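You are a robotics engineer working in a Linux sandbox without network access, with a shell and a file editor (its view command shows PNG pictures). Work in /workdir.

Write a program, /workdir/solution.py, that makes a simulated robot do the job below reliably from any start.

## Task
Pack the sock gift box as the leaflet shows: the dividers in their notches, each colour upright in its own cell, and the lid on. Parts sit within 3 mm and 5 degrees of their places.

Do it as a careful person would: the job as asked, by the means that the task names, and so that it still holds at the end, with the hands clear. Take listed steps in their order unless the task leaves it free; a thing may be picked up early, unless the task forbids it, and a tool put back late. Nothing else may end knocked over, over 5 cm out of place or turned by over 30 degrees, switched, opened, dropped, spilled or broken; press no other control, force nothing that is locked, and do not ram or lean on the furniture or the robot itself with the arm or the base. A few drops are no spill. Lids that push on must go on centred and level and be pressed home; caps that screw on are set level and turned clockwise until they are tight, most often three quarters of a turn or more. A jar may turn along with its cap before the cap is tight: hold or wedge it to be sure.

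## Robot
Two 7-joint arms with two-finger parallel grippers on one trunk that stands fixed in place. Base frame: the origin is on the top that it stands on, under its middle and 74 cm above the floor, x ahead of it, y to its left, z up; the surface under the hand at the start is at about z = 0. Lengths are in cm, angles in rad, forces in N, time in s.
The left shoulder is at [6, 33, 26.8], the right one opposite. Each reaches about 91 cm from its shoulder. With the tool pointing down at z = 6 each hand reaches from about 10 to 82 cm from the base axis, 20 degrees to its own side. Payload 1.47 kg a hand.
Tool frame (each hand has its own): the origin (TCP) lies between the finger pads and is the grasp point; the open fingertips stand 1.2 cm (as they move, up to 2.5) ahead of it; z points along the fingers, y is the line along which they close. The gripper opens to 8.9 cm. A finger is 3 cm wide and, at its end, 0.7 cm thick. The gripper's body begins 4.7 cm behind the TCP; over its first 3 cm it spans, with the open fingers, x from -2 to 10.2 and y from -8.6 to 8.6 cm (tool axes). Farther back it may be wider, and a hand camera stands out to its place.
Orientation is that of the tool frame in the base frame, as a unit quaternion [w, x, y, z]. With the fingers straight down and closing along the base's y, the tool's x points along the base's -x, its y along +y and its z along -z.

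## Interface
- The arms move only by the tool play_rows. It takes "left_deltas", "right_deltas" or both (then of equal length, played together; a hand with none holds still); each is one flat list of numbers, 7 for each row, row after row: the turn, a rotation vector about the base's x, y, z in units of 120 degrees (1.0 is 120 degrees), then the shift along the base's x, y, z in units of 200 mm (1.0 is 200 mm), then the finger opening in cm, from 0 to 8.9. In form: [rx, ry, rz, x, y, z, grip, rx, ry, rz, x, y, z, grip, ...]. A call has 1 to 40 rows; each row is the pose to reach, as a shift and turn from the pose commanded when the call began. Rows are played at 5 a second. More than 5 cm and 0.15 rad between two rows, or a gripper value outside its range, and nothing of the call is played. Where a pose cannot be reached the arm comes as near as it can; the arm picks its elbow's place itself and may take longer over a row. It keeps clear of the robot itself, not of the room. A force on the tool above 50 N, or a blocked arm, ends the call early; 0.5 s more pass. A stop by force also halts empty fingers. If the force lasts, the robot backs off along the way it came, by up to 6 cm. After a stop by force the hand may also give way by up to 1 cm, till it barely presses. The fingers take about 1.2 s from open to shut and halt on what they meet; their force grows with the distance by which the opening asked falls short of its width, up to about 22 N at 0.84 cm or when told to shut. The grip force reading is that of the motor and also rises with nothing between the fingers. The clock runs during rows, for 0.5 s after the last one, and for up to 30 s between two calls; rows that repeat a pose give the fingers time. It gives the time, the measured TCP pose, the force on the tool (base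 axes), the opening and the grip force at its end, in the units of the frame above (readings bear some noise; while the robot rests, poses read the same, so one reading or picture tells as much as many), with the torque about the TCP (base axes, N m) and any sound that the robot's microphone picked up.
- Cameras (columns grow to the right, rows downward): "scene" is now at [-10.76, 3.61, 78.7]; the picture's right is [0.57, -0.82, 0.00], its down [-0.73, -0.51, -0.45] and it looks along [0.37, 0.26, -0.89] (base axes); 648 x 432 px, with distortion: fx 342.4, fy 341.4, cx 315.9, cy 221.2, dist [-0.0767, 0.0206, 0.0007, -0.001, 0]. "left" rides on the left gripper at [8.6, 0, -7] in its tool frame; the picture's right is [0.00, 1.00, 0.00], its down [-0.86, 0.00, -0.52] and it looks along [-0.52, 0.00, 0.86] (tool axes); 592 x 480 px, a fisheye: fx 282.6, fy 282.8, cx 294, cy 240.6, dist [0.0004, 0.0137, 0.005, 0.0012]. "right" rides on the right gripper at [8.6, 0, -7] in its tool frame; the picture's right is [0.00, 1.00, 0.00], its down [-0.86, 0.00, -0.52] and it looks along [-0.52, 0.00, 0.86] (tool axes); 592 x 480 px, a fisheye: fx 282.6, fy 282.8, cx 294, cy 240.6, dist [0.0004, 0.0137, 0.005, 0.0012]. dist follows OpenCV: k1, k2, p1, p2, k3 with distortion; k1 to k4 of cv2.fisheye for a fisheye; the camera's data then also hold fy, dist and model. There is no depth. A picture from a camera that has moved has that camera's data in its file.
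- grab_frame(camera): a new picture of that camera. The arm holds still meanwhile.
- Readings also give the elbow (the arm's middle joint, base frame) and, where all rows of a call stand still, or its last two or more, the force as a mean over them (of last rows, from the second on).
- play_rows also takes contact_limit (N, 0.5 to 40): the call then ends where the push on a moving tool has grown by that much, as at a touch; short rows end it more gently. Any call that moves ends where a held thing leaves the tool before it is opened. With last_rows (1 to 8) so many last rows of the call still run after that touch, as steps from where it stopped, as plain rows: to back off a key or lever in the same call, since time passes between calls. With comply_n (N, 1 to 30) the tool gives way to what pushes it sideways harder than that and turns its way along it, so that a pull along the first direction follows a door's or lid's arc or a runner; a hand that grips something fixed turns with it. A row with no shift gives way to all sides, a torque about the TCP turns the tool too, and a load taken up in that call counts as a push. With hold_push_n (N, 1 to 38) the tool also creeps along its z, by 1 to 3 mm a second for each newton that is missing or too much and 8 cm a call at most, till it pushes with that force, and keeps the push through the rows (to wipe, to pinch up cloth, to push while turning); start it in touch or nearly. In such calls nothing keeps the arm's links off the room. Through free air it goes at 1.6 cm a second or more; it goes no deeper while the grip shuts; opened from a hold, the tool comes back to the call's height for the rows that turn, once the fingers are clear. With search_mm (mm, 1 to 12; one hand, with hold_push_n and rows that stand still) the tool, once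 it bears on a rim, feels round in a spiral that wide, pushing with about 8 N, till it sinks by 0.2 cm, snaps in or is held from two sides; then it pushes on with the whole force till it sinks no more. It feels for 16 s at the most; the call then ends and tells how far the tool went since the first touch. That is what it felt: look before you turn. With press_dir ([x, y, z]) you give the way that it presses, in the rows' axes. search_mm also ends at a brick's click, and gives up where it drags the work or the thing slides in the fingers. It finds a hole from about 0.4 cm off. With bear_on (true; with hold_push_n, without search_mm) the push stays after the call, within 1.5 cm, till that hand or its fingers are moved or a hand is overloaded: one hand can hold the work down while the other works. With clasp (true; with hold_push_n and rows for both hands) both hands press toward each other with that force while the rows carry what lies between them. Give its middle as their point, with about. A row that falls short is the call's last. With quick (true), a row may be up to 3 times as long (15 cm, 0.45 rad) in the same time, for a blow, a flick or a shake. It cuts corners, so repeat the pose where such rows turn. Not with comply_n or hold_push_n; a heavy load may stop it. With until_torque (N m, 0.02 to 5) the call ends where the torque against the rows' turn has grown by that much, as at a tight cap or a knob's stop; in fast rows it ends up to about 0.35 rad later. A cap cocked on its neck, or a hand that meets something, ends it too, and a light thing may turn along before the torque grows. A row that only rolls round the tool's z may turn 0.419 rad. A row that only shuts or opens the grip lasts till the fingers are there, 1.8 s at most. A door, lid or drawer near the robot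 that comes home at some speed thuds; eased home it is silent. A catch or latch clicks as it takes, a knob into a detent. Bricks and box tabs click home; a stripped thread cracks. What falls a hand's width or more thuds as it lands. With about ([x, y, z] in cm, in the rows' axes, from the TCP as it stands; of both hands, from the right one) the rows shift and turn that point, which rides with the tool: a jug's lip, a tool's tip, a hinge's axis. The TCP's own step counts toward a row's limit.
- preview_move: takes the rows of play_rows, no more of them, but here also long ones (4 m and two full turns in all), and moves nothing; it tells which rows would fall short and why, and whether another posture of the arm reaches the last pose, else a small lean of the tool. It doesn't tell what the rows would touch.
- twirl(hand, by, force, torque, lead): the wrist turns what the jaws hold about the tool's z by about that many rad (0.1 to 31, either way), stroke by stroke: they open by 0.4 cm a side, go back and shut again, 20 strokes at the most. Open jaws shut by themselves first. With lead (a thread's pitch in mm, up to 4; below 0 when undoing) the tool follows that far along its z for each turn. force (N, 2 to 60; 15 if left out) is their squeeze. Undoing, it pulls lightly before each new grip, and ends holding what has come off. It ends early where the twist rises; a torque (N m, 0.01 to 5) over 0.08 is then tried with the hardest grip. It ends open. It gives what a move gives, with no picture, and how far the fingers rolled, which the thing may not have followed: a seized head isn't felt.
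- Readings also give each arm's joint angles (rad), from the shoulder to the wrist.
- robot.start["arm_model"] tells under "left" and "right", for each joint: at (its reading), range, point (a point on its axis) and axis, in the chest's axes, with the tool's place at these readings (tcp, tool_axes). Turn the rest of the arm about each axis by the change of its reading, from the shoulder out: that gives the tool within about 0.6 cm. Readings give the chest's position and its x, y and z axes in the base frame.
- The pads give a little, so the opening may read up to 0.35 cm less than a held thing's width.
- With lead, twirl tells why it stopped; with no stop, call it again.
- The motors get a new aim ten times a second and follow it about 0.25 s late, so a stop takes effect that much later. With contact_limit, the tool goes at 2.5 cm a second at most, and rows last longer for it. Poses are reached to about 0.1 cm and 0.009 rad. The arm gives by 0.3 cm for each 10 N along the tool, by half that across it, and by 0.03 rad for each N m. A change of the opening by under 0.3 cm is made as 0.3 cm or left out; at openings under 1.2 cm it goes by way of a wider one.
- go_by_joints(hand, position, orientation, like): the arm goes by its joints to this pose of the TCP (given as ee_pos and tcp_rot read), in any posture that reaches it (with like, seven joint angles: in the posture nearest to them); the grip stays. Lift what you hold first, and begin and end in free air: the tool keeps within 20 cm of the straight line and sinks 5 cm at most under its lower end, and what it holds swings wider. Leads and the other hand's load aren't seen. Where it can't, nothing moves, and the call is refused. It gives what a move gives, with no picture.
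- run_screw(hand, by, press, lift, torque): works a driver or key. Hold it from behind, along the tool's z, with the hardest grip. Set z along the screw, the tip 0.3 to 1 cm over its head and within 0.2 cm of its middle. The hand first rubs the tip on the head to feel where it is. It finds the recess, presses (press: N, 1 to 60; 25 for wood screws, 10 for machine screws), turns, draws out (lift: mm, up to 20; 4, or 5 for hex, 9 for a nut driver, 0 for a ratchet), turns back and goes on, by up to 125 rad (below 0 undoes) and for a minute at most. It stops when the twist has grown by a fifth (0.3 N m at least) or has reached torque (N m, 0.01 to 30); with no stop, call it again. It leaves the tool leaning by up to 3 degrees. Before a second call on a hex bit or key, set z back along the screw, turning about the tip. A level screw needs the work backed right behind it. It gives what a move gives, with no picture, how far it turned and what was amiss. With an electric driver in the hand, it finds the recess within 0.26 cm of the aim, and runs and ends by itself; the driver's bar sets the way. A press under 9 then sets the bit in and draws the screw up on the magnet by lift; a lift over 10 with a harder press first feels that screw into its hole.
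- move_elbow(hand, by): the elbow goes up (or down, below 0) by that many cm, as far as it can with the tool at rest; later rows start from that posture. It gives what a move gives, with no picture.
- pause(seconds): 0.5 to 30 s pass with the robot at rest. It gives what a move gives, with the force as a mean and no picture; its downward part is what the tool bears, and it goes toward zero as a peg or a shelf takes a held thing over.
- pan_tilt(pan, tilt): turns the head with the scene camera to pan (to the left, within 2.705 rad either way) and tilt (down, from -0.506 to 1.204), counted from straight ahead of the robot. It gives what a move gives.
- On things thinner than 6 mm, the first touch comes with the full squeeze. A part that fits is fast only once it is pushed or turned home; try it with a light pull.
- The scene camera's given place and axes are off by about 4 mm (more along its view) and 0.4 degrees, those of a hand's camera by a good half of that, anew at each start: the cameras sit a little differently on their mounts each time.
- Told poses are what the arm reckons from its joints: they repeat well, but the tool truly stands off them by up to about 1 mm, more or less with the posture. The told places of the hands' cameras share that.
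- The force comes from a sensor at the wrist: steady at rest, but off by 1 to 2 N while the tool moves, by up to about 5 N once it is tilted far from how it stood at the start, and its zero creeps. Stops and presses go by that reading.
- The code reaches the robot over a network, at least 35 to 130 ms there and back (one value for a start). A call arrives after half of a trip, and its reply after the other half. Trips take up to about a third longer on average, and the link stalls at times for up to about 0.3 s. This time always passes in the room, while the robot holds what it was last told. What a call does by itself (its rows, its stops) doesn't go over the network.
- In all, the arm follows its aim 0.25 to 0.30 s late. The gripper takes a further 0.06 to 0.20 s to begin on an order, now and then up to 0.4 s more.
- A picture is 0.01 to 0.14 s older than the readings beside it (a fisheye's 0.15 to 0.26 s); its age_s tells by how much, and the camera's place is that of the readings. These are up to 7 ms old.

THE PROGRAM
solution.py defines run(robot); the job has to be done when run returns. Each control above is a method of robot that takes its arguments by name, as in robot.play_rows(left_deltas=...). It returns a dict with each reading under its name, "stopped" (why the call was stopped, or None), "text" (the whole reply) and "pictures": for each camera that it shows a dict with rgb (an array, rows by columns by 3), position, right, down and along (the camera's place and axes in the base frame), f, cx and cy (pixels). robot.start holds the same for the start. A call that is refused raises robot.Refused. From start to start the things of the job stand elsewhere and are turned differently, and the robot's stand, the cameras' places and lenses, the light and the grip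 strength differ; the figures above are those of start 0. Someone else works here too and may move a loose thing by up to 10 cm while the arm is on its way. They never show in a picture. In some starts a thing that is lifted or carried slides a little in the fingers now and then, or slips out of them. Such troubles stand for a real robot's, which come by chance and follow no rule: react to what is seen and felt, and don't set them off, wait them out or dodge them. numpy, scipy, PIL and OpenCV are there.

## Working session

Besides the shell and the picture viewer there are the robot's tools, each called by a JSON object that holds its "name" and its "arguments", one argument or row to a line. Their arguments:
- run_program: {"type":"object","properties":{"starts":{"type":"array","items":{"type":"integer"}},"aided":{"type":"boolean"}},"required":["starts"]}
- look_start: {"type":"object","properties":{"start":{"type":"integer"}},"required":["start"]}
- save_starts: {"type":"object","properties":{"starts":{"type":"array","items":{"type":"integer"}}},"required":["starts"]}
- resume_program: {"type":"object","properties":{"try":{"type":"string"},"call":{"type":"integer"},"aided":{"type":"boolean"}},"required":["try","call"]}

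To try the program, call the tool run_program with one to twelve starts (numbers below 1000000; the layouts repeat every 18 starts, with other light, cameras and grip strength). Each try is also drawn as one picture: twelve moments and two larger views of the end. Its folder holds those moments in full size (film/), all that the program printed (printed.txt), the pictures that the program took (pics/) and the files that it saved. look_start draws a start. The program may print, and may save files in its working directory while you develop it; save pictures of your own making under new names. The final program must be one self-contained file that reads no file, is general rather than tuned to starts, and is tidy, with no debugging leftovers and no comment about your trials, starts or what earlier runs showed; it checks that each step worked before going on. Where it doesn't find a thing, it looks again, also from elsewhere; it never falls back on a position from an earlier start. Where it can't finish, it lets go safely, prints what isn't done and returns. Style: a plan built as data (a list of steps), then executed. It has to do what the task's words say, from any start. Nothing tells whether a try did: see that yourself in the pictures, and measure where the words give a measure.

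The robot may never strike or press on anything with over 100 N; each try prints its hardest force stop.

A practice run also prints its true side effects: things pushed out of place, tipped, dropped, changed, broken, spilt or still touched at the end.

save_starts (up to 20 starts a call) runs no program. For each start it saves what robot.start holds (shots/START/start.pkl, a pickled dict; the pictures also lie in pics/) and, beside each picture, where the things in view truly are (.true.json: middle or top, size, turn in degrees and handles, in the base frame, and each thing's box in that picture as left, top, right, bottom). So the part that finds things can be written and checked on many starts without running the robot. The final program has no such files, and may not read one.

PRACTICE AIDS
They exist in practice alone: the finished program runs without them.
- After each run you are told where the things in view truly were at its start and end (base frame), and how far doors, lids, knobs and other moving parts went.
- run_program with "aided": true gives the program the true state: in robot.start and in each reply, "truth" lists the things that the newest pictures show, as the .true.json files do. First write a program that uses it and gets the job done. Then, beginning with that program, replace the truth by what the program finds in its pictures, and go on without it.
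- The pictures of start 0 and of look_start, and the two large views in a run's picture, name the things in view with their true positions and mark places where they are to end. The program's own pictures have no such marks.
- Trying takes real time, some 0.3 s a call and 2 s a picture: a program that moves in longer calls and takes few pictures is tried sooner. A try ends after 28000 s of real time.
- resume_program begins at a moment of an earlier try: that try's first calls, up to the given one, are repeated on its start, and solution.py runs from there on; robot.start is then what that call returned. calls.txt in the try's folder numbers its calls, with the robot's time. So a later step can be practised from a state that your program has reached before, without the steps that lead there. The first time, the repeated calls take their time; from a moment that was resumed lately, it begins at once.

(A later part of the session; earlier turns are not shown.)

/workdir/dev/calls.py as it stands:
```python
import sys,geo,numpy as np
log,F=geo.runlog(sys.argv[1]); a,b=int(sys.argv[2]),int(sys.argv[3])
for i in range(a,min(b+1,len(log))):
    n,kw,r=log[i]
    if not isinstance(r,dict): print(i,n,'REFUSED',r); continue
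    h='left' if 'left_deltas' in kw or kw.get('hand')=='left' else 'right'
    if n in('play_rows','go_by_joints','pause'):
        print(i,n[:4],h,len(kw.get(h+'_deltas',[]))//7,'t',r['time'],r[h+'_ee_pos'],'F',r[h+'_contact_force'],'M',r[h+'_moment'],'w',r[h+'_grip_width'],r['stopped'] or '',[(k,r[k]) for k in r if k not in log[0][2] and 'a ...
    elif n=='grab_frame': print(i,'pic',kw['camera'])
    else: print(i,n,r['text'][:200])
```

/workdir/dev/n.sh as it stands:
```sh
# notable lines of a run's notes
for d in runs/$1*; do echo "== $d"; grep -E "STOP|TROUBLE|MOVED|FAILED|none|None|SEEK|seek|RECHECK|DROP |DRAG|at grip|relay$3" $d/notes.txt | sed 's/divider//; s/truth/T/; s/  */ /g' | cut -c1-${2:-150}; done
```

{"name": "run_program", "arguments": {
  "starts": [72,73,74,75,76,77,78,79],
  "aided": true
}}

```text
start 72: the program ran to its end; ended at 1023 s after 507 calls; force stops 0; side effects: none; picture: runs/037_start72/film.png
truly, at the start (base frame, cm): sock box middle [24.7, 30.0, 2.2], turned -92.0 degrees; long divider middle [22.4, 62.0, 3.1], turned -57.0 degrees; short divider middle [13.9, 56.4, 3.1], turned -57.0 degrees; short divider middle [16.7, 58.3, 3.1], turned -57.0 degrees; short divider middle [19.6, 60.1, 3.1], turned -57.0 degrees; red sock roll middle [33.8, -7.6, 3.1], turned -63.0 degrees; orange sock roll middle [18.1, -6.3, 3.1], turned -25.0 degrees; yellow sock roll middle [38.0, 1.1, 3.1], turned 19.0 degrees; green sock roll middle [11.6, 21.7, 3.1], turned 77.0 degrees; white sock roll middle [26.2, 11.9, 3.1], turned 93.0 degrees; blue sock roll middle [39.0, 12.3, 3.1], turned 144.0 degrees; pink sock roll middle [16.8, 4.1, 3.1], turned 166.0 degrees; purple sock roll middle [25.2, 3.9, 3.1],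 turned -109.0 degrees; sock box lid middle [40.7, 31.1, 3.2], turned -89.0 degrees; slotted block middle [18.1, 59.2, 1.2], turned -57.0 degrees; taped stock carton middle [58.0, -21.0, 6.5], turned -88.0 degrees
truly, at the end (base frame, cm): sock box middle [23.5, 32.2, 2.2], turned -93.0 degrees; long divider middle [23.5, 32.3, 2.3], turned -93.0 degrees; short divider middle [23.8, 38.0, 2.3], turned 177.0 degrees; short divider middle [23.6, 32.3, 2.3], turned 177.0 degrees; short divider middle [23.1, 26.5, 2.3], turned 177.0 degrees; red sock roll middle [8.2, 10.9, 2.4], turned -94.0 degrees; orange sock roll middle [18.1, -6.3, 3.1], turned -25.0 degrees; yellow sock roll middle [38.0, 1.1, 3.1], turned 19.0 degrees; green sock roll middle [11.6, 21.7, 3.1], turned 77.0 degrees; white sock roll middle [26.2, 11.9, 3.1], turned 93.0 degrees; blue sock roll middle [39.0, 12.3, 3.1], turned 144.0 degrees; pink sock roll middle [16.8, 4.1, 3.1], turned 166.0 degrees; purple sock roll middle [25.2, 3.9, 3.1], turned -109.0 degrees; sock box lid middle [40.7, 31.1, 3.2], turned -89.0 degrees; slotted block middle [18.0, 59.1, 1.2], turned -56.0 degrees; taped stock carton middle [58.0, -21.0, 6.5], turned -88.0 degrees
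Stopped: the red roll is not between the fingers as expected. Not done: stand the red roll in its cell; stand the orange roll in its cell; stand the yellow roll in its cell; stand the green roll in its cell; stand the white roll in its cell; stand the blue roll in its cell; stand the pink roll in its cell; stand the purple roll in its cell; check all rolls once more; put the lid on; take the hands clear.
cpu 78

start 73: the program ran to its end; ended at 1429 s after 748 calls; force stops 0; side effects: none; picture: runs/037_start73/film.png
truly, at the start (base frame, cm): sock box middle [26.8, 31.5, 2.2], turned -91.0 degrees; long divider middle [27.1, 57.1, 3.1], turned -115.0 degrees; short divider middle [17.9, 61.4, 3.1], turned -115.0 degrees; short divider middle [21.0, 60.0, 3.1], turned -115.0 degrees; short divider middle [24.1, 58.6, 3.1], turned -115.0 degrees; red sock roll middle [33.0, -8.9, 3.1], turned -94.0 degrees; orange sock roll middle [20.0, -5.8, 3.1], turned -44.0 degrees; yellow sock roll middle [38.2, -0.3, 3.1], turned -9.0 degrees; green sock roll middle [18.9, 12.7, 3.1], turned 27.0 degrees; white sock roll middle [30.0, 11.9, 3.1], turned 106.0 degrees; blue sock roll middle [46.9, 13.5, 3.1], turned 145.0 degrees; pink sock roll middle [10.8, 3.6, 3.1], turned -171.0 degrees; purple sock roll middle [28.7, 3.5, 3.1], turned -104.0 degrees; sock box lid middle [43.3, 34.2, 3.2], turned -97.0 degrees; taped stock carton middle [58.0, -21.0, 6.5], turned -88.0 degrees; slotted block middle [22.5, 59.3, 1.2], turned -115.0 degrees
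truly, at the end (base frame, cm): sock box middle [25.3, 32.1, 2.2], turned -91.0 degrees; long divider middle [25.3, 32.1, 2.3], turned -91.0 degrees; short divider middle [25.4, 37.9, 2.3], turned 179.0 degrees; short divider middle [25.4, 32.1, 2.3], turned 179.0 degrees; short divider middle [25.2, 26.3, 2.3], turned 179.0 degrees; red sock roll middle [28.3, 40.9, 3.5], turned 25.0 degrees; orange sock roll middle [28.1, 34.9, 3.5], turned -76.0 degrees; yellow sock roll middle [28.2, 29.2, 3.5], turned 10.0 degrees; green sock roll middle [28.1, 23.5, 3.5], turned 54.0 degrees; white sock roll middle [22.6, 40.9, 3.5], turned -179.0 degrees; blue sock roll middle [22.5, 35.0, 3.5], turned 123.0 degrees; pink sock roll middle [22.4, 29.3, 3.5], turned 128.0 degrees; purple sock roll middle [22.3, 23.5, 3.5], turned -89.0 degrees; sock box lid middle [25.4, 32.2, 6.2], turned -91.0 degrees; slotted block middle [22.5, 59.3, 1.2], turned -115.0 degrees; taped stock carton middle [58.0, -21.0, 6.5], turned -88.0 degrees
The box is packed and closed.
cpu 79

start 74: the program ran to its end; ended at 822 s after 516 calls; force stops 0; side effects: none; picture: runs/037_start74/film.png
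truly, at the start (base frame, cm): sock box middle [22.9, 26.6, 2.2], turned -79.0 degrees; long divider middle [37.7, 56.5, 3.1], turned -90.0 degrees; short divider middle [27.5, 56.5, 3.1], turned -90.0 degrees; short divider middle [30.9, 56.5, 3.1], turned -90.0 degrees; short divider middle [34.3, 56.5, 3.1], turned -90.0 degrees; red sock roll middle [39.7, -10.8, 3.1], turned -105.0 degrees; orange sock roll middle [25.5, -13.0, 3.1], turned -80.0 degrees; yellow sock roll middle [40.3, -2.3, 3.1], turned 14.0 degrees; green sock roll middle [16.9, 8.9, 3.1], turned 74.0 degrees; white sock roll middle [30.4, 7.5, 3.1], turned 98.0 degrees; blue sock roll middle [38.8, 6.5, 3.1], turned 161.0 degrees; pink sock roll middle [11.8, -1.3, 3.1], turned -153.0 degrees; purple sock roll middle [23.6, -4.4, 3.1], turned -151.0 degrees; sock box lid middle [42.3, 26.2, 3.2], turned -93.0 degrees; leaflet middle [62.4, 25.0, 13.3], turned -90.0 degrees; taped stock carton middle [58.0, -26.0, 6.5], turned -88.0 degrees
truly, at the end (base frame, cm): sock box middle [23.7, 27.3, 2.2], turned -80.0 degrees; long divider middle [23.7, 27.3, 2.3], turned -79.0 degrees; short divider middle [22.7, 33.1, 2.3], turned -169.0 degrees; short divider middle [24.8, 21.6, 2.3], turned -169.0 degrees; short divider middle [23.7, 27.4, 2.3], turned 11.0 degrees; red sock roll middle [54.0, 1.6, 2.4], turned -144.0 degrees; orange sock roll middle [25.5, -13.0, 3.1], turned -80.0 degrees; yellow sock roll middle [40.3, -2.4, 3.1], turned 13.0 degrees; green sock roll middle [16.9, 8.9, 3.1], turned 74.0 degrees; white sock roll middle [30.4, 7.5, 3.1], turned 98.0 degrees; blue sock roll middle [38.8, 6.5, 3.1], turned 161.0 degrees; pink sock roll middle [11.8, -1.3, 3.1], turned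 -153.0 degrees; purple sock roll middle [23.6, -4.4, 3.1], turned -151.0 degrees; sock box lid middle [42.3, 26.2, 3.2], turned -93.0 degrees; slotted block middle [32.6, 56.5, 1.2], turned -90.0 degrees; taped stock carton middle [58.0, -26.0, 6.5], turned -88.0 degrees
Stopped: the left hand met something. Not done: stand the red roll in its cell; stand the orange roll in its cell; stand the yellow roll in its cell; stand the green roll in its cell; stand the white roll in its cell; stand the blue roll in its cell; stand the pink roll in its cell; stand the purple roll in its cell; check all rolls once more; put the lid on; take the hands clear.
cpu 54

start 75: the program ran to its end; ended at 985 s after 486 calls; force stops 0; side effects: none; picture: runs/037_start75/film.png
truly, at the start (base frame, cm): sock box middle [23.2, 15.5, 2.2], turned -95.0 degrees; long divider middle [35.5, 44.6, 3.1], turned -92.0 degrees; short divider middle [25.3, 44.9, 3.1], turned -92.0 degrees; short divider middle [28.7, 44.8, 3.1], turned -92.0 degrees; short divider middle [32.1, 44.7, 3.1], turned -92.0 degrees; red sock roll middle [37.0, -20.8, 3.1], turned -75.0 degrees; orange sock roll middle [9.0, -8.1, 3.1], turned -51.0 degrees; yellow sock roll middle [40.1, -12.5, 3.1], turned 22.0 degrees; green sock roll middle [21.1, -2.5, 3.1], turned 43.0 degrees; white sock roll middle [29.9, -1.4, 3.1], turned 96.0 degrees; blue sock roll middle [42.1, -1.3, 3.1], turned 170.0 degrees; pink sock roll middle [21.3, -12.9, 3.1], turned 169.0 degrees; purple sock roll middle [30.0, -12.8, 3.1], turned -115.0 degrees; sock box lid middle [40.4, 17.7, 3.2], turned -91.0 degrees; leaflet middle [60.6, 12.4, 13.3], turned -90.0 degrees; taped stock carton middle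 [58.0, -36.0, 6.5], turned -88.0 degrees
truly, at the end (base frame, cm): sock box middle [22.2, 15.7, 2.2], turned -96.0 degrees; long divider middle [22.3, 15.7, 2.3], turned -96.0 degrees; short divider middle [22.9, 21.4, 2.3], turned 174.0 degrees; short divider middle [21.7, 9.9, 2.3], turned 174.0 degrees; short divider middle [22.2, 15.7, 2.3], turned 174.0 degrees; red sock roll middle [26.1, 24.0, 3.5], turned -36.0 degrees; orange sock roll middle [25.5, 18.2, 3.5], turned 22.0 degrees; yellow sock roll middle [24.8, 12.5, 3.5], turned 49.0 degrees; green sock roll middle [24.2, 6.7, 3.5], turned 36.0 degrees; white sock roll middle [20.3, 24.6, 3.5], turned 120.0 degrees; blue sock roll middle [19.6, 18.8, 3.5], turned 57.0 degrees; pink sock roll middle [19.1, 13.1, 3.5], turned -168.0 degrees; purple sock roll middle [18.5, 7.3, 3.5], turned -76.0 degrees; sock box lid middle [22.2, 15.6, 6.2], turned -96.0 degrees; taped stock carton middle [58.0, -36.0, 6.5], turned -88.0 degrees; slotted block middle [30.6, 44.7, 1.2], turned -92.0 degrees
The box is packed and closed.
cpu 44

start 76: the program ran to its end; ended at 891 s after 542 calls; force stops 0; side effects: none; picture: runs/037_start76/film.png
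truly, at the start (base frame, cm): sock box middle [25.5, 20.0, 2.2], turned -90.0 degrees; long divider middle [23.4, 45.3, 3.1], turned -72.0 degrees; short divider middle [13.7, 42.2, 3.1], turned -72.0 degrees; short divider middle [17.0, 43.2, 3.1], turned -72.0 degrees; short divider middle [20.2, 44.3, 3.1], turned -72.0 degrees; red sock roll middle [30.4, -15.7, 3.1], turned -75.0 degrees; orange sock roll middle [21.1, -14.2, 3.1], turned -61.0 degrees; yellow sock roll middle [45.9, -3.4, 3.1], turned -8.0 degrees; green sock roll middle [11.8, 1.7, 3.1], turned 17.0 degrees; white sock roll middle [26.4, 2.1, 3.1], turned 125.0 degrees; blue sock roll middle [44.6, 8.3, 3.1], turned 142.0 degrees; pink sock roll middle [21.8, -5.9, 3.1], turned -171.0 degrees; purple sock roll middle [35.1, -8.0, 3.1], turned -114.0 degrees; sock box lid middle [42.2, 27.2, 3.2], turned -97.0 degrees; leaflet middle [62.6, 16.7, 13.3], turned -90.0 degrees; slotted block middle [18.6, 43.7, 1.2], turned -72.0 degrees
truly, at the end (base frame, cm): sock box middle [24.3, 20.8, 2.2], turned -90.0 degrees; long divider middle [24.3, 20.8, 2.3], turned -90.0 degrees; short divider middle [24.3, 20.8, 2.3], turned -180.0 degrees; short divider middle [24.3, 26.6, 2.3], turned -180.0 degrees; short divider middle [24.3, 15.0, 2.3], turned -180.0 degrees; red sock roll middle [27.3, 29.5, 3.5], turned -44.0 degrees; orange sock roll middle [26.6, 11.6, 5.2], turned 72.0 degrees; yellow sock roll middle [45.9, -3.4, 3.1], turned -8.0 degrees; green sock roll middle [11.8, 1.7, 3.1], turned 17.0 degrees; white sock roll middle [26.4, 2.1, 3.1], turned 124.0 degrees; blue sock roll middle [44.6, 8.3, 3.1], turned 142.0 degrees; pink sock roll middle [21.8, -5.9, 3.1], turned -171.0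 degrees; purple sock roll middle [35.1, -8.0, 3.1], turned -114.0 degrees; sock box lid middle [42.2, 27.2, 3.2], turned -97.0 degrees; slotted block middle [18.6, 43.7, 1.2], turned -72.0 degrees; taped stock carton middle [58.0, -31.0, 6.5], turned -88.0 degrees
Stopped: no arm reaches the orange roll and its place. Not done: stand the orange roll in its cell; stand the yellow roll in its cell; stand the green roll in its cell; stand the white roll in its cell; stand the blue roll in its cell; stand the pink roll in its cell; stand the purple roll in its cell; check all rolls once more; put the lid on; take the hands clear.
cpu 139

start 77: the program ran to its end; ended at 1304 s after 694 calls; force stops 0; side effects: none; picture: runs/037_start77/film.png
truly, at the start (base frame, cm): sock box middle [26.6, 31.3, 2.2], turned -91.0 degrees; long divider middle [38.3, 61.4, 3.1], turned -87.0 degrees; short divider middle [28.1, 60.9, 3.1], turned -87.0 degrees; short divider middle [31.5, 61.0, 3.1], turned -87.0 degrees; short divider middle [34.9, 61.2, 3.1], turned -87.0 degrees; red sock roll middle [34.5, -4.4, 3.1], turned -105.0 degrees; orange sock roll middle [24.3, -4.9, 3.1], turned -23.0 degrees; yellow sock roll middle [47.5, 3.9, 3.1], turned -15.0 degrees; green sock roll middle [10.6, 15.4, 3.1], turned 30.0 degrees; white sock roll middle [26.8, 11.7, 3.1], turned 98.0 degrees; blue sock roll middle [40.7, 13.7, 3.1], turned 123.0 degrees; pink sock roll middle [15.9, 3.2, 3.1], turned 155.0 degrees; purple sock roll middle [37.0, 5.3, 3.1], turned -126.0 degrees; sock box lid middle [42.5, 32.0, 3.2], turned -90.0 degrees; leaflet middle [61.0, 29.9, 13.3], turned -90.0 degrees; slotted block middle [33.2, 61.1, 1.2], turned -87.0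 degrees
truly, at the end (base frame, cm): sock box middle [25.8, 31.9, 2.2], turned -90.0 degrees; long divider middle [25.8, 31.9, 2.3], turned -90.0 degrees; short divider middle [25.8, 37.7, 2.3], turned 180.0 degrees; short divider middle [25.7, 26.1, 2.3], turned 180.0 degrees; short divider middle [25.8, 31.9, 2.3], turned 180.0 degrees; red sock roll middle [28.7, 40.6, 3.5], turned -16.0 degrees; orange sock roll middle [28.7, 34.8, 3.5], turned -66.0 degrees; yellow sock roll middle [28.8, 29.0, 3.5], turned 15.0 degrees; green sock roll middle [28.8, 23.3, 3.5], turned 72.0 degrees; white sock roll middle [23.0, 40.7, 3.5], turned 172.0 degrees; blue sock roll middle [23.0, 34.8, 3.5], turned 167.0 degrees; pink sock roll middle [22.9, 29.1, 3.5], turned 127.0 degrees; purple sock roll middle [22.8, 23.2, 3.5], turned -103.0 degrees; sock box lid middle [25.9, 31.9, 6.2], turned -90.0 degrees; slotted block middle [33.3, 61.1, 1.2], turned -88.0 degrees; taped stock carton middle [58.0, -21.0, 6.5], turned -88.0 degrees
The box is packed and closed.
cpu 70

start 78: the program ran to its end; ended at 1221 s after 575 calls; force stops 0; side effects: none; picture: runs/037_start78/film.png
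truly, at the start (base frame, cm): sock box middle [24.2, 20.1, 2.2], turned -80.0 degrees; long divider middle [22.9, 46.3, 3.1], turned -126.0 degrees; short divider middle [14.7, 52.3, 3.1], turned -126.0 degrees; short divider middle [17.4, 50.3, 3.1], turned -126.0 degrees; short divider middle [20.2, 48.3, 3.1], turned -126.0 degrees; red sock roll middle [35.9, -16.5, 3.1], turned -72.0 degrees; orange sock roll middle [27.2, -14.8, 3.1], turned -59.0 degrees; yellow sock roll middle [47.8, -1.6, 3.1], turned 7.0 degrees; green sock roll middle [10.2, 2.8, 3.1], turned 73.0 degrees; white sock roll middle [29.5, 2.6, 3.1], turned 95.0 degrees; blue sock roll middle [43.7, 7.8, 3.1], turned 165.0 degrees; pink sock roll middle [11.9, -8.0, 3.1], turned 155.0 degrees; purple sock roll middle [30.0, -5.6, 3.1], turned -105.0 degrees; sock box lid middle [42.3, 25.3, 3.2], turned -90.0 degrees; leaflet middle [61.9, 18.4, 13.3], turned -91.0 degrees; slotted block middle [18.8, 49.3, 1.2], turned -126.0 degrees
truly, at the end (base frame, cm): sock box middle [24.1, 20.4, 2.2], turned -81.0 degrees; long divider middle [24.1, 20.4, 2.3], turned 99.0 degrees; short divider middle [23.2, 26.1, 2.3], turned -171.0 degrees; short divider middle [24.1, 20.4, 2.3], turned -171.0 degrees; short divider middle [25.0, 14.7, 2.3], turned -171.0 degrees; red sock roll middle [25.5, 29.5, 3.5], turned -52.0 degrees; orange sock roll middle [26.5, 23.8, 3.5], turned -35.0 degrees; yellow sock roll middle [27.5, 18.0, 3.5], turned -59.0 degrees; green sock roll middle [28.3, 12.3, 3.5], turned 6.0 degrees; white sock roll middle [19.8, 28.5, 3.5], turned -140.0 degrees; blue sock roll middle [20.8, 22.8, 3.5], turned 155.0 degrees; pink sock roll middle [21.7, 17.1, 3.5], turned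 153.0 degrees; purple sock roll middle [22.6, 11.4, 3.5], turned -82.0 degrees; sock box lid middle [24.1, 20.4, 6.2], turned -81.0 degrees; slotted block middle [19.0, 49.2, 1.2], turned -127.0 degrees; taped stock carton middle [58.0, -31.0, 6.5], turned -88.0 degrees
The box is packed and closed.
cpu 57

start 79: the program ran to its end; ended at 1322 s after 601 calls; force stops 0; side effects: none; picture: runs/037_start79/film.png
truly, at the start (base frame, cm): sock box middle [25.0, 21.0, 2.2], turned -97.0 degrees; long divider middle [22.0, 49.5, 3.1], turned -53.0 degrees; short divider middle [14.0, 43.3, 3.1], turned -53.0 degrees; short divider middle [16.6, 45.3, 3.1], turned -53.0 degrees; short divider middle [19.3, 47.4, 3.1], turned -53.0 degrees; red sock roll middle [33.0, -14.2, 3.1], turned -95.0 degrees; orange sock roll middle [21.9, -14.0, 3.1], turned -79.0 degrees; yellow sock roll middle [45.8, -7.0, 3.1], turned 2.0 degrees; green sock roll middle [21.1, 2.8, 3.1], turned 58.0 degrees; white sock roll middle [29.5, 2.0, 3.1], turned 93.0 degrees; blue sock roll middle [42.7, 1.7, 3.1], turned 121.0 degrees; pink sock roll middle [14.0, -6.6, 3.1], turned -143.0 degrees; purple sock roll middle [30.0, -6.5, 3.1], turned -121.0 degrees; sock box lid middle [41.9, 20.9, 3.2], turned -93.0 degrees; leaflet middle [61.3, 20.3, 13.3], turned -90.0 degrees; slotted block middle [18.0, 46.4, 1.2], turned -53.0 degrees
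truly, at the end (base frame, cm): sock box middle [24.1, 21.3, 2.2], turned -97.0 degrees; long divider middle [24.1, 21.3, 2.3], turned -97.0 degrees; short divider middle [23.5, 15.5, 2.3], turned 173.0 degrees; short divider middle [24.1, 21.3, 2.3], turned 173.0 degrees; short divider middle [24.8, 27.0, 2.3], turned 173.0 degrees; red sock roll middle [27.9, 29.6, 3.5], turned -56.0 degrees; orange sock roll middle [27.5, 23.8, 3.5], turned 49.0 degrees; yellow sock roll middle [26.6, 18.2, 3.5], turned 25.0 degrees; green sock roll middle [26.1, 12.2, 3.5], turned 50.0 degrees; white sock roll middle [22.2, 30.3, 3.5], turned 127.0 degrees; blue sock roll middle [21.5, 24.5, 3.5], turned -93.0 degrees; pink sock roll middle [20.9, 18.7, 3.5], turned -158.0 degrees; purple sock roll middle [20.2, 13.0, 3.5], turned -98.0 degrees; sock box lid middle [24.1, 21.2, 6.2], turned -97.0 degrees; slotted block middle [18.1, 46.4, 1.2], turned -53.0 degrees; taped stock carton middle [58.0, -31.0, 6.5], turned -88.0 degrees
The box is packed and closed.
cpu 80
```

```bash
cd /workdir; for s in 72 74 76; do sh dev/n.sh 037_start$s 190 "|SLIP|LAY|DRAG| cost " | tail -n +6 | head -52; done
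```

```text
160 red roll right cost 3.7 after 6
168 DROP red roll 1 8 [34.28, 20.28, 14.26]
169 SLIP red roll right [34.28 20.28 14.26]
169 TROUBLE the red roll slipped from the fingers
186 seek 0.67 11283 [0.68 0.6 0.67]
186 SEEK red roll [27.3 20.58 2.7 ] (([24.35, 20.72, 3.63]), 72) T [([32.5, 12.7, 2.4], -98.0, 90)]
199 seek 0.65 25186 [0.71 0.56 0.57 0.39 0.73 0.4 ]
199 SEEK red roll [27.69 20.57 3.66] (([24.66, 20.69, 4.29]), 78) T [([32.5, 12.7, 2.4], -98.0, 90)]
204 red roll right cost 5.8 relay after 1
204 LAY relay
204 DRAG [1. 0.] left 0.0
212 TROUBLE the grip on the red roll was 0.0 cm wide
228 seek 0.60 10955 [0.54 0.65 0.61]
228 SEEK red roll [35.75 12.47 2.4 ] (([32.67, 12.87, 2.4 ]), 90) T [([32.5, 12.7, 2.4], -98.0, 90)]
242 seek 0.66 11933 [0.44 0.65 0.63 0.66 0.27 0.67]
242 SEEK red roll [35.66 12.16 2.4 ] (([32.59, 12.55, 2.4 ]), 90) T [([32.5, 12.7, 2.4], -98.0, 90)]
248 red roll right cost 1.4 relay 
248 LAY relay
272 seek 0.54 2561 [0.5 0.53 0.53]
272 SEEK red roll [10.66 11.2 2.4 ] (([ 7.56, 11.3 , 2.4 ]), 90) T [([7.9, 11.4, 2.4], -97.0, 90)]
285 seek 0.55 6055 [0.18 0.53 0.55 0.51 0.6 ]
285 SEEK red roll [ 4.62 11.65 2.4 ] (([ 7.71, 11.41, 2.4 ]), 90) T [([7.9, 11.4, 2.4], -97.0, 90)]
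290 red roll right cost 1.6 relay after 1
290 LAY relay
295 at grip [-0. -0. 6.2]
295 TROUBLE the red roll is not between the fingers as expected
301 BOX MOVED (scene) [23.47 29.56] [23.44 31.84]
309 red roll right cost 7.6 relay after 4
309 LAY relay
309 DRAG [0. 0.] left 0.7933261141298565
333 seek 0.53 2297 [0.47 0.52 0.54]
333 SEEK red roll [11.02 10.64 2.4 ] (([ 7.94, 10.92, 2.4 ]), 90) T [([8.3, 11.0, 2.4], -96.0, 90)]
346 seek 0.56 6181 [0.15 0.54 0.55 0.53 0.59]
346 SEEK red roll [ 4.95 11.22 2.4 ] (([ 8.04, 10.99, 2.4 ]), 90) T [([8.3, 11.0, 2.4], -96.0, 90)]
354 red roll right cost 7.5 relay after 4
354 LAY relay
354 DRAG [0. 0.] left 0.7549155312129819
359 at grip [-0. 0. 6.2]
359 TROUBLE the red roll is not between the fingers as expected
375 red roll right cost 13.5 relay after 6
375 LAY relay
375 DRAG [0. 0.] left 0.7549155312129819
399 seek 0.54 2590 [0.49 0.54 0.55]
399 SEEK red roll [10.98 10.75 2.4 ] (([ 7.88, 10.86, 2.4 ]), 90) T [([8.2, 11.0, 2.4], -95.0, 90)]
412 seek 0.56 6286 [0.17 0.54 0.55 0.52 0.61]
412 SEEK red roll [ 4.9 11.2 2.4] (([ 7.99, 11. , 2.4 ]), 90) T [([8.2, 11.0, 2.4], -95.0, 90)]
422 red roll right cost 13.5 relay after 6
422 LAY relay
422 DRAG [0. 0.] left 0.7453757366962229
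427 at grip [-0. 0. 6.2]
427 TROUBLE the red roll is not between the fingers as expected
446 red roll left cost 19.0 relay after 8
166 red roll right cost 4.2 after 2
175 DROP red roll 1 11 [40.27, 6.8, 14.3]
176 SLIP red roll right [40.27 6.8 14.3 ]
176 TROUBLE the red roll slipped from the fingers
192 seek 0.51 2168 [0.42 0.47 0.6 ]
192 SEEK red roll [49.26 3.97 2.4 ] (([46.84, 5.91, 2.4 ]), 90) T [([47.1, 5.8, 2.4], 47.0, 90)]
201 seek 0.53 1799 [0.41 0.48 0.55 0.53 0.5 ]
201 SEEK red roll [48.97 3.92 0.93] (([47.13, 6.14, 2.06]), 69) T [([47.1, 5.8, 2.4], 47.0, 90)]
259 red roll right cost 34.7 relay after 28
259 LAY relay
259 DRAG [ 0. -4.] right 11.782056
272 SEEK red roll [47.16 2.16 7.12] None T [([47.5, 3.3, 2.4], 47.0, 90)]
281 seek 0.57 1843 [0.54 0.48 0.56]
281 SEEK red roll [48.83 2.91 -0.07] (([47.57, 3.37, 2.73]), 26) T [([47.5, 3.3, 2.4], 47.0, 90)]
295 red roll right cost 3.2 after 11
311 red roll right cost 2.0 relay after 7
319 TROUBLE the grip on the red roll was 5.47 cm wide
329 SEEK red roll [48.83 2.91 -0.07] None T [([47.8, 3.0, 2.4], 55.0, 90)]
336 seek 0.42 287 [0.55 0.16 0.53]
336 SEEK red roll [51.28 0.75 2.4 ] (([48.87, 2.71, 2.4 ]), 90) T [([47.8, 3.0, 2.4], 55.0, 90)]
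348 red roll right cost 14.7 relay after 4
348 LAY relay
348 DRAG [ 1. -5.] right 15.288098
361 SEEK red roll [49.85 -2.34 6.81] None T [([49.6, 0.2, 2.4], 54.0, 90)]
366 seek 0.57 1567 [0.47 0.59]
366 SEEK red roll [49.38 0.84 -0.86] (([47.59, 1.34, 1.62]), 37) T [([49.6, 0.2, 2.4], 54.0, 90)]
381 red roll right cost 3.2 after 11
383 red roll left cost 3.1 relay 
390 TROUBLE the grip on the red roll was 3.29 cm wide
400 SEEK red roll [49.38 0.84 -0.86] None T [([52.2, 1.7, 2.4], 55.0, 90)]
404 seek 0.52 3113 [0.39 0.57]
404 SEEK red roll [50.81 2.91 1.31] (([48.96, 3.37, 3.75]), 38) T [([52.2, 1.7, 2.4], 55.0, 90)]
419 red roll right cost 3.2 after 11
421 red roll left cost 2.6 relay 
428 TROUBLE the grip on the red roll was 2.28 cm wide
438 SEEK red roll [50.81 2.91 1.31] None T [([52.9, 1.4, 2.4], 40.0, 90)]
442 seek 0.53 2965 [0.37 0.6 ]
442 SEEK red roll [51.5 2.99 1.06] (([49.93, 3.77, 3.61]), 35) T [([52.9, 1.4, 2.4], 40.0, 90)]
457 red roll right cost 3.2 after 11
461 red roll left cost 3.3 relay after 1
468 TROUBLE the grip on the red roll was 2.52 cm wide
477 SEEK red roll [51.5 2.99 1.06] None T [([54.0, 1.6, 2.4], -144.0, 90)]
481 seek 0.50 2388 [0.37 0.56]
481 SEEK red roll [53.89 3.3 -0.85] (([52.32, 4.14, 1.69]), 35) T [([54.0, 1.6, 2.4], -144.0, 90)]
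497 red roll right cost 3.2 after 11
505 red roll left cost 7.1 relay after 3
508 TROUBLE the left hand met something
508 FAILED stand the red roll in its cell
152 red roll right cost 1.1 
174 orange roll right cost 3.2 
182 DROP orange roll 1 7 [27.9, 12.82, 14.28]
183 SLIP orange roll right [27.9 12.82 14.28]
183 TROUBLE the orange roll slipped from the fingers
201 seek 0.53 1665 [0.81 0.31 0.36]
201 SEEK orange roll [27.96 8.61 0.26] (([26.53, 9.59, 2.84]), 34) T [([26.9, 10.7, 5.2], 76.0, 140)]
215 seek 0.58 3113 [0.74 0.28 0.39 0.59 0.25 0.43]
215 SEEK orange roll [27.76 8.45 0.46] (([26.65, 9.9 , 2.97]), 36) T [([26.9, 10.7, 5.2], 76.0, 140)]
219 orange roll right cost 1.1 
221 orange roll right cost 1.1 
228 orange roll right cost 1.5 after 5
230 orange roll right cost 3.1 
242 orange roll right cost 3.1 after 10
244 orange roll right cost 1.1 
246 orange roll right cost 1.1 
258 orange roll right cost 3.3 after 10
260 orange roll right cost 1.3 
263 orange roll right cost 1.1 after 1
263 TROUBLE no arm reaches the orange roll and its place
278 seek 0.60 1766 [0.87 0.42 0.39]
278 SEEK orange roll [27.93 10.03 0.65] (([26.47, 10.22, 3.37]), 28) T [([26.9, 10.7, 5.2], 76.0, 140)]
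292 seek 0.63 3645 [0.66 0.21 0.39 0.84 0.46 0.04]
292 SEEK orange roll [26.85 11.46 0.14] (([26.03, 11.17, 3.11]), 16) T [([26.9, 10.7, 5.2], 76.0, 140)]
296 orange roll right cost 1.1 
298 orange roll left cost 3.0 relay 
305 TROUBLE the grip on the orange roll was 5.42 cm wide
323 seek 0.55 1665 [0.84 0.31 0.38]
323 SEEK orange roll [27.83 10.19 0.33] (([26.34, 10.85, 2.97]), 32) T [([26.6, 11.6, 5.2], 72.0, 137)]
337 seek 0.58 3129 [0.53 0.29 0.2 0.85 0.42 0.36]
337 SEEK orange roll [26.03 13.32 0.24] (([26.01, 11.46, 2.72]), 37) T [([26.6, 11.6, 5.2], 72.0, 137)]
341 orange roll right cost 1.1 
343 orange roll right cost 1.1 
350 orange roll right cost 1.5 after 5
352 orange roll right cost 3.1 
364 orange roll right cost 3.1 after 10
366 orange roll right cost 1.1 
368 orange roll right cost 1.1 
380 orange roll right cost 3.3 after 10
382 orange roll right cost 1.3 
385 orange roll right cost 1.1 after 1
385 TROUBLE no arm reaches the orange roll and its place
399 seek 0.55 1661 [0.64 0.43 0.43]
399 SEEK orange roll [27.13 10.91 0.55] (([26.08, 11.25, 3.45]), 21) T [([26.6, 11.6, 5.2], 72.0, 137)]
413 seek 0.58 3071 [0.51 0.31 0.19 0.85 0.43 0.35]
413 SEEK orange roll [26.16 13.11 0.41] (([26.24, 11.33, 2.94]), 35) T [([26.6, 11.6, 5.2], 72.0, 137)]
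417 orange roll right cost 1.1 
419 orange roll right cost 1.1 
426 orange roll right cost 1.5 after 5
428 orange roll right cost 3.1 
440 orange roll right cost 3.1 after 10
442 orange roll right cost 1.1 
```

```bash
cd /workdir; cat dev/rs.sh dev/rcache.py dev/rseek.py; cat dev/slips.py; python dev/slips.py 2>&1 | tail -40; python dev/calls.py 37_76 184 216 | grep -i grab
```

```text
(OMP_NUM_THREADS=1 python dev/rseek.py 0 2 $1 > out/o1.txt 2>&1) & OMP_NUM_THREADS=1 python dev/rseek.py 1 2 $1 > out/o2.txt 2>&1; wait
cat out/o1.txt out/o2.txt | sort -k2,3 > out/o.txt; grep -v ^ok out/o.txt; grep -c ^ok out/o.txt
__name__='x'
exec(open('dev/tseek.py').read())
out=[]
for d,R,s,idx,t in cases('0[23]*','ROLL'):
    if t is None:
        T=[t for l in R.log[:s['i']+1] if isinstance(l[2],dict) for t in l[2].get('truth',[]) if s['name'].replace(' roll','') in t['name']]; t=T[-1]
    out.append(dict(run=d[1:3]+'_'+d[9:],s=s,idx=idx,t=t))
pickle.dump(out,open('out/rcases.pkl','wb')); print(len(out), collections.Counter(min(c['t']['tilt'],200)//20*20 for c in out))
# rseek.py PART NPARTS [variant file]
exec(open('dev/lib.py').read())
import pickle
if len(sys.argv)>3: exec(open(sys.argv[3]).read())
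C=pickle.load(open('out/rcases.pkl','rb')); n0=0; sel=[]
for c in C:
    d=np.hypot(*np.subtract(c['t']['centre'],c['s']['site'])[:2])
    if c['t']['tilt']==0: n0+=1
    if d<19 and (c['t']['tilt']!=0 or n0%3==0): sel.append(c)
last=None
for c in sel[int(sys.argv[1])::int(sys.argv[2])]:
    if last!=c['run']: R=Run(c['run']); last=c['run']
    s,t=c['s'],c['t']; part=Roll(s['name'].split()[0],np.eye(4)); note.r=type('L',(),dict(_log=[0]))(); note.lines=[]
    bd=(cv2.imread(R.dir+'/backdrop.png',0)[::-1,::-1].astype(float)-128)/20
    B=Box(); B.pose=s['box']; t0=time.time()
    P=part.seek([R.view(i) for i in c['idx']],s['site'],bd>2,s['others']+(B.walls() if globals().get('WALLS') else []))
    e=None if P is None else place(P,[0,0,3.1])-t['centre']; tl=None if P is None else round(np.degrees(tilt_of(P)))
    ok=P is not None and np.linalg.norm(e)<.6 and abs(min(tl,180-tl)-min(t['tilt'],180-t['tilt']))<12
    print('ok ' if ok else 'BAD',c['run'],s['i'],part.colour,len(c['idx']),' '.join(l.split()[2] for l in note.lines),'T',t['centre'][2],t['tilt'],None if P is None else (np.round(e,1).tolist(),tl),'%.1fs'%(time.time()-t0),flush=True)
import sys; sys.path.insert(0,'dev')
import geo,glob,pickle,numpy as np
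for d in sorted(glob.glob('runs/'+(sys.argv[1] if len(sys.argv)>1 else '')+'*')):
    try: log=pickle.load(open(d+'/log.pkl','rb'))
    except Exception as e: continue
    last=None
    if len(log[0])!=3: continue
    for i,(n,kw,r) in enumerate(log):
        if not isinstance(r,dict) or 'left_ee_pos' not in r: continue
        if n=='play_rows' and 'left the tool' in (r['stopped'] or ''):
            h='left' if 'left_deltas' in kw else 'right'; rows=np.reshape(kw[h+'_deltas'],(-1,7))
            print(d,i,h,'from',last[h+'_ee_pos'],'w',last[h+'_grip_width'],'to',r[h+'_ee_pos'],'aim',(rows[-1,3:6]*20).round(1),'dt %.1f'%(r['time']-last['time']),r['stopped'][:40])
        last=r
runs/035_start69 232 right from [41.25, 0.61, 14.31] w 4.73 to [25.87, 16.22, 14.32] aim [-15.3  15.7  -0. ] dt 5.8 left the tool
runs/035_start69 308 right from [29.71, 2.52, 14.34] w 4.75 to [19.51, 27.71, 14.27] aim [-10.2  25.2  -0. ] dt 6.6 left the tool
runs/035_start69 405 right from [30.41, -5.97, 14.28] w 4.73 to [24.22, 5.91, 14.29] aim [-10.1  16.3   0. ] dt 5.4 left the tool
runs/035_start69 462 left from [41.71, 23.32, 14.71] w 4.01 to [22.82, 19.19, 17.3] aim [-18.9  -4.2   2.6] dt 5.7 left the tool
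runs/035_start70 189 right from [13.17, -3.16, 6.51] w 4.72 to [13.17, -3.24, 14.27] aim [ 0.  -0.   7.8] dt 6.4 left the tool
runs/035_start70 327 right from [21.18, -7.32, 6.54] w 4.76 to [21.18, -7.27, 13.41] aim [0.  0.  7.8] dt 5.9 left the tool
runs/035_start70 381 right from [30.27, -8.04, 14.27] w 4.8 to [27.47, 0.42, 14.25] aim [-10.3  19.2   0. ] dt 5.1 left the tool
runs/035_start70 437 left from [41.12, 19.37, 14.66] w 4.0 to [28.69, 18.67, 17.33] aim [-18.2   0.4   2.6] dt 5.3 left the tool
runs/035_start71 316 right from [39.59, -7.05, 14.25] w 4.71 to [31.2, 13.56, 14.37] aim [-10.3  23.1   0. ] dt 6.2 left the tool
runs/035_start71 413 right from [16.03, 8.78, 6.5] w 4.8 to [16.07, 8.76, 14.3] aim [0.  0.  7.8] dt 6.5 left the tool
runs/035_start71 484 right from [41.09, 0.47, 14.33] w 4.77 to [26.06, 19.74, 14.26] aim [-17.6  21.2  -0. ] dt 6.1 left the tool
runs/036_start77 73 left from [31.45, 64.03, 5.38] w 0.29 to [31.45, 63.95, 11.98] aim [0.  0.  7.8] dt 2.0 stopped in row 8 (left hand): the held t
runs/036_start78 357 left from [42.42, 25.26, 6.91] w 4.0 to [42.39, 25.3, 14.72] aim [0.  0.  7.8] dt 2.4 stopped in row 11 (left hand): the held 
runs/036_start81 162 right from [30.3, -16.4, 6.55] w 4.79 to [30.29, -16.4, 12.94] aim [0.  0.  7.8] dt 2.0 stopped in row 8 (right hand): the held 
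runs/037_start72 169 right from [33.62, -7.58, 14.35] w 4.76 to [34.28, 20.28, 14.26] aim [-6.7 45.6 -0. ] dt 6.4 left the tool
runs/037_start72 211 right from [24.69, 20.69, 6.75] w 0.0 to [24.67, 20.83, 6.83] aim [0. 0. 0.] dt 1.3 stopped in row 3 (right hand): the held 
runs/037_start73 364 right from [18.81, 12.86, 14.3] w 4.71 to [24.1, 19.29, 14.27] aim [ 9.3 10.6  0. ] dt 5.1 left the tool
runs/037_start73 414 left from [29.87, 11.93, 14.3] w 4.71 to [24.34, 39.52, 14.25] aim [-7.3 28.9  0. ] dt 6.7 left the tool
runs/037_start73 503 left from [46.82, 13.6, 14.32] w 4.71 to [38.56, 26.19, 14.27] aim [-24.4  21.5  -0. ] dt 5.4 left the tool
runs/037_start73 685 left from [43.16, 34.39, 14.65] w 3.99 to [28.3, 32.38, 17.27] aim [-17.9  -2.2   2.6] dt 5.4 left the tool
runs/037_start74 176 right from [39.68, -10.66, 14.27] w 4.75 to [40.27, 6.8, 14.3] aim [-3.4 30.5  0. ] dt 6.8 left the tool
runs/037_start74 388 left from [46.71, 1.71, 3.25] w 7.2 to [46.68, 1.72, 3.33] aim [0. 0. 0.] dt 1.3 stopped in row 1 (left hand): the held t
runs/037_start75 195 right from [9.02, -8.1, 14.3] w 4.76 to [13.99, 3.13, 14.31] aim [16.4 26.3  0. ] dt 6.8 left the tool
runs/037_start75 245 right from [40.14, -12.51, 14.32] w 4.76 to [35.01, 0.66, 14.27] aim [-15.3  24.9  -0. ] dt 5.3 left the tool
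runs/037_start75 342 right from [42.12, -1.42, 6.58] w 4.73 to [42.16, -1.45, 14.28] aim [0.  0.  7.8] dt 6.5 left the tool
runs/037_start75 438 left from [40.23, 17.53, 6.93] w 4.01 to [40.21, 17.55, 14.68] aim [0.  0.  7.8] dt 6.1 left the tool
runs/037_start76 183 right from [21.14, -14.12, 14.35] w 4.76 to [27.9, 12.82, 14.28] aim [ 6.3 36.8 -0. ] dt 6.2 left the tool
runs/037_start77 304 right from [24.35, -4.81, 14.3] w 4.8 to [29.36, 21.08, 14.23] aim [ 4.4 39.6  0. ] dt 6.0 left the tool
runs/037_start77 425 right from [10.66, 15.52, 14.31] w 4.77 to [22.02, 21.27, 14.25] aim [17.9  7.7 -0. ] dt 5.2 left the tool
runs/037_start77 524 right from [15.99, 3.25, 14.32] w 4.77 to [22.84, 29.19, 14.3] aim [ 6.8 25.9 -0. ] dt 5.9 left the tool
runs/037_start77 578 left from [37.19, 5.19, 6.52] w 4.8 to [37.19, 5.27, 13.21] aim [0.  0.  7.8] dt 2.0 stopped in row 8 (left hand): the held t
runs/037_start77 632 left from [42.48, 32.08, 14.71] w 4.0 to [29.2, 31.83, 17.29] aim [-16.7  -0.2   2.6] dt 6.0 left the tool
runs/037_start78 171 right from [35.86, -16.49, 14.32] w 4.72 to [37.79, 4.12, 14.27] aim [-10.2  45.9  -0. ] dt 6.0 left the tool
runs/037_start78 286 right from [29.5, 2.51, 14.31] w 4.76 to [19.84, 28.54, 14.32] aim [-9.6 26.1 -0. ] dt 6.6 left the tool
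runs/037_start78 389 left from [43.88, 7.8, 14.28] w 4.76 to [20.76, 22.8, 14.29] aim [-23.1  15.    0. ] dt 6.3 left the tool
runs/037_start78 526 left from [42.46, 25.27, 6.91] w 4.0 to [42.41, 25.33, 14.66] aim [0.  0.  7.8] dt 6.1 left the tool
runs/037_start79 185 right from [21.96, -13.99, 14.3] w 4.79 to [28.16, 16.67, 14.22] aim [ 5.5 37.3  0. ] dt 6.4 left the tool
runs/037_start79 424 right from [42.61, 1.77, 14.33] w 4.71 to [39.78, 6.89, 14.3] aim [-21.2  22.7  -0. ] dt 5.6 left the tool
runs/037_start79 478 right from [14.05, -6.69, 14.27] w 4.75 to [20.87, 18.68, 14.32] aim [ 6.8 25.4  0. ] dt 6.4 left the tool
runs/037_start79 554 left from [42.0, 20.87, 6.93] w 3.99 to [42.0, 20.89, 14.72] aim [0.  0.  7.8] dt 5.8 left the tool
```

```bash
cd /workdir; python dev/slips.py 2>&1 | grep "stopped in" | grep -v " w 0.0\| w 7.2" | cut -c6-150; python dev/calls.py 37_76 184 216 | head -40
```

```text
010_start2 59 left from [30.89, 53.63, 5.7] w 0.28 to [30.87, 53.59, 11.36] aim [0.  0.  7.8] dt 1.8 stopped in row 7 (left hand): the held t
012_start1 152 left from [29.76, 37.19, 4.61] w 0.26 to [29.72, 37.14, 9.56] aim [0.  0.  7.8] dt 1.6 stopped in row 6 (left hand): the held t
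014_start5 1231 right from [27.9, 2.14, 13.52] w 4.71 to [27.85, 2.13, 10.91] aim [ 0.   0.  -2.6] dt 2.1 stopped in row 7 (right hand): the held
014_start5 2302 right from [27.9, 2.05, 6.74] w 4.76 to [27.85, 2.06, 13.68] aim [0.  0.  7.8] dt 2.1 stopped in row 9 (right hand): the held 
020_start18 99 left from [18.35, 55.94, 5.43] w 0.29 to [18.35, 55.93, 11.77] aim [0.  0.  7.8] dt 2.0 stopped in row 8 (left hand): the held t
020_start18 269 left from [13.02, 12.11, 6.59] w 4.73 to [12.99, 12.13, 14.44] aim [ 0.  -0.   7.8] dt 2.5 stopped in row 11 (left hand): the hel
021_start27 103 left from [28.25, 55.0, 5.37] w 0.29 to [28.26, 54.98, 13.22] aim [0.  0.  7.8] dt 2.3 stopped in row 10 (left hand): the held 
024_start20 42 left from [37.63, 54.51, 13.17] w 0.29 to [25.76, 25.89, 12.08] aim [-14.3 -29.8  -3.8] dt 3.1 stopped in row 13 (left hand): the 
024_start48 408 right from [37.54, 6.76, 14.27] w 4.8 to [31.4, 14.7, 14.33] aim [-16.7  16.6  -0.4] dt 1.5 stopped in row 5 (right hand): the he
025_start27 285 left from [11.21, 62.53, 21.97] w 3.8 to [33.69, 32.12, 25.78] aim [ 22.5 -30.4   3.8] dt 5.5 stopped in row 23 (left hand): the 
025_start50 384 left from [19.28, 61.61, 4.78] w 3.81 to [19.27, 61.56, 12.58] aim [0.  0.  7.8] dt 2.3 stopped in row 10 (left hand): the held 
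025_start51 287 left from [31.94, 25.03, 25.08] w 3.68 to [31.84, 26.66, 22.46] aim [ -1.6   7.1 -12.3] dt 2.0 stopped in row 7 (left hand): the 
025_start52 231 left from [23.33, 48.05, 5.47] w 0.3 to [23.32, 48.08, 11.63] aim [0.  0.  7.8] dt 1.9 stopped in row 8 (left hand): the held t
026_start20 121 left from [34.25, 53.68, 5.38] w 0.29 to [34.3, 53.61, 12.02] aim [ 0.  -0.   7.8] dt 2.0 stopped in row 8 (left hand): the held 
026_start53 153 left from [31.21, 48.52, 5.42] w 0.28 to [31.23, 48.52, 13.21] aim [0.  0.  7.8] dt 2.8 stopped in row 11 (left hand): the held 
026_start53 299 left from [30.19, 45.66, 12.49] w 3.8 to [29.65, 47.05, 17.28] aim [-19.   16.9   9.5] dt 1.2 stopped in row 4 (left hand): the h
026_start59 263 left from [34.99, 58.39, 5.41] w 0.27 to [34.98, 58.45, 10.64] aim [0.  0.  7.8] dt 1.7 stopped in row 7 (left hand): the held t
026_start61 213 left from [11.2, 62.49, 22.01] w 3.63 to [26.19, 53.83, 25.12] aim [ 22.2 -32.3   3.1] dt 2.5 stopped in row 10 (left hand): the 
027_start20 312 left from [29.32, 56.61, 4.67] w 3.8 to [29.29, 56.58, 8.8] aim [0.  0.  7.8] dt 1.4 stopped in row 6 (left hand): the held t
027_start20 361 left from [29.17, 56.54, 12.43] w 3.8 to [15.06, 62.24, 20.98] aim [-18.    6.    9.6] dt 1.8 stopped in row 7 (left hand): the h
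027_start53 125 left from [11.19, 62.52, 21.99] w 0.28 to [20.91, 57.7, 20.43] aim [ 15.8 -41.5  -8.4] dt 1.7 stopped in row 6 (left hand): the h
027_start57 283 left from [32.27, 25.27, 25.06] w 3.68 to [32.78, 26.82, 22.58] aim [ 1.5  5.1 -7.7] dt 2.3 stopped in row 8 (left hand): the hel
031_start103 41 left from [33.9, 54.54, 5.37] w 0.29 to [33.99, 54.51, 10.39] aim [0.  0.  7.8] dt 1.6 stopped in row 6 (left hand): the held t
033_start63 791 right from [27.69, -7.81, 14.29] w 4.8 to [21.08, 11.84, 14.35] aim [-7.5 21.   0. ] dt 2.4 stopped in row 9 (right hand): the he
033_start64 172 right from [33.58, -15.94, 6.54] w 4.71 to [33.59, -15.89, 12.11] aim [0.  0.  7.8] dt 1.8 stopped in row 7 (right hand): the hel
033_start70 271 right from [45.98, -6.9, 6.52] w 4.76 to [45.94, -6.9, 12.99] aim [0.  0.  7.8] dt 2.0 stopped in row 8 (right hand): the held 
036_start77 73 left from [31.45, 64.03, 5.38] w 0.29 to [31.45, 63.95, 11.98] aim [0.  0.  7.8] dt 2.0 stopped in row 8 (left hand): the held t
036_start78 357 left from [42.42, 25.26, 6.91] w 4.0 to [42.39, 25.3, 14.72] aim [0.  0.  7.8] dt 2.4 stopped in row 11 (left hand): the held 
036_start81 162 right from [30.3, -16.4, 6.55] w 4.79 to [30.29, -16.4, 12.94] aim [0.  0.  7.8] dt 2.0 stopped in row 8 (right hand): the held 
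037_start77 578 left from [37.19, 5.19, 6.52] w 4.8 to [37.19, 5.27, 13.21] aim [0.  0.  7.8] dt 2.0 stopped in row 8 (left hand): the held t
184 paus right 0 t 398.4 [27.9, 12.82, 14.28] F [-0.2, 0.2, -0.2] M [-0.04, -0.03, -0.01] w 0.0  
185 play left 3 t 399.6 [11.18, 62.53, 22.04] F [-0.3, 0.2, 0.0] M [-0.03, -0.04, 0.0] w 1.99  
186 play right 3 t 400.8 [27.9, 12.81, 14.28] F [-0.2, 0.2, -0.2] M [-0.05, -0.03, 0.0] w 0.0  
187 play right 6 t 402.6 [27.9, 12.83, 18.99] F [-0.1, 0.3, -0.2] M [-0.06, -0.02, -0.01] w 0.0  
188 play right 25 t 408.2 [36.91, -41.26, 28.04] F [-0.1, 0.0, -0.2] M [0.01, -0.01, 0.0] w 0.0  
189 go_b right 0 t 409.5 [36.94, -41.27, 27.99] F [0.1, 0.2, 0.0] M [-0.01, 0.02, -0.01] w 0.0  
190 preview_move every row is in reach
191 play left 23 t 415.2 [27.87, 12.84, 21.0] F [-0.2, 0.4, -0.3] M [-0.06, -0.02, 0.0] w 0.0  
192 pic left
193 preview_move every row is in reach
194 play left 22 t 420.4 [27.87, 12.8, 21.01] F [-0.3, 0.2, -0.1] M [-0.02, -0.04, -0.01] w 0.0  
195 pic left
196 play left 23 t 425.7 [20.46, 59.25, 21.88] F [-0.3, 0.2, 0.0] M [-0.03, -0.04, 0.0] w 0.0  
197 play left 7 t 427.7 [11.21, 62.5, 21.97] F [-0.1, 0.4, 0.0] M [-0.07, -0.01, -0.01] w 0.0  
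198 go_b left 0 t 429.0 [11.21, 62.56, 22.02] F [-0.2, 0.4, -0.1] M [-0.06, -0.03, 0.0] w 0.0  
199 preview_move every row is in reach
200 play right 25 t 434.6 [27.9, 12.8, 21.0] F [-0.3, 0.1, -0.1] M [-0.02, -0.05, -0.01] w 0.0  
201 pic right
202 play right 25 t 443.6 [36.85, -41.28, 27.98] F [-0.2, 0.2, -0.3] M [-0.02, -0.03, -0.01] w 0.0  
203 preview_move every row is in reach
204 play left 25 t 449.3 [27.97, 8.63, 21.0] F [0.0, 0.3, 0.2] M [-0.05, 0.0, 0.0] w 0.0  
205 pic left
206 preview_move left hand would fall short: row 5, 6, 7 (row 5: joint 1, 5, 7 at its end (1 is at the shoulder); short by 0.1 cm and 1.798 rad; another posture of the arm reaches the last pose)
207 preview_move left hand would fall short: row 6, 7 (row 6: joint 1, 5, 7 at its end (1 is at the shoulder); short by 0.1 cm and 1.466 rad; another posture of the arm reaches the last pose)
208 play left 25 t 455.1 [11.19, 62.52, 22.04] F [-0.2, 0.4, -0.3] M [-0.05, -0.02, -0.01] w 0.0  
209 go_b left 0 t 456.4 [11.18, 62.53, 22.01] F [-0.2, 0.2, 0.4] M [-0.03, -0.03, 0.0] w 0.0  
210 preview_move every row is in reach
211 play right 23 t 461.7 [27.96, 8.6, 21.06] F [-0.3, 0.2, -0.4] M [-0.02, -0.04, -0.01] w 0.0  
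212 pic right
213 preview_move every row is in reach
214 play right 23 t 467.1 [27.91, 8.62, 20.98] F [-0.2, 0.2, -0.6] M [-0.03, -0.02, -0.01] w 0.0  
215 pic right
216 play right 25 t 478.5 [36.9, -41.25, 28.01] F [-0.2, 0.2, -0.3] M [-0.02, -0.01, -0.01] w 0.0  
```

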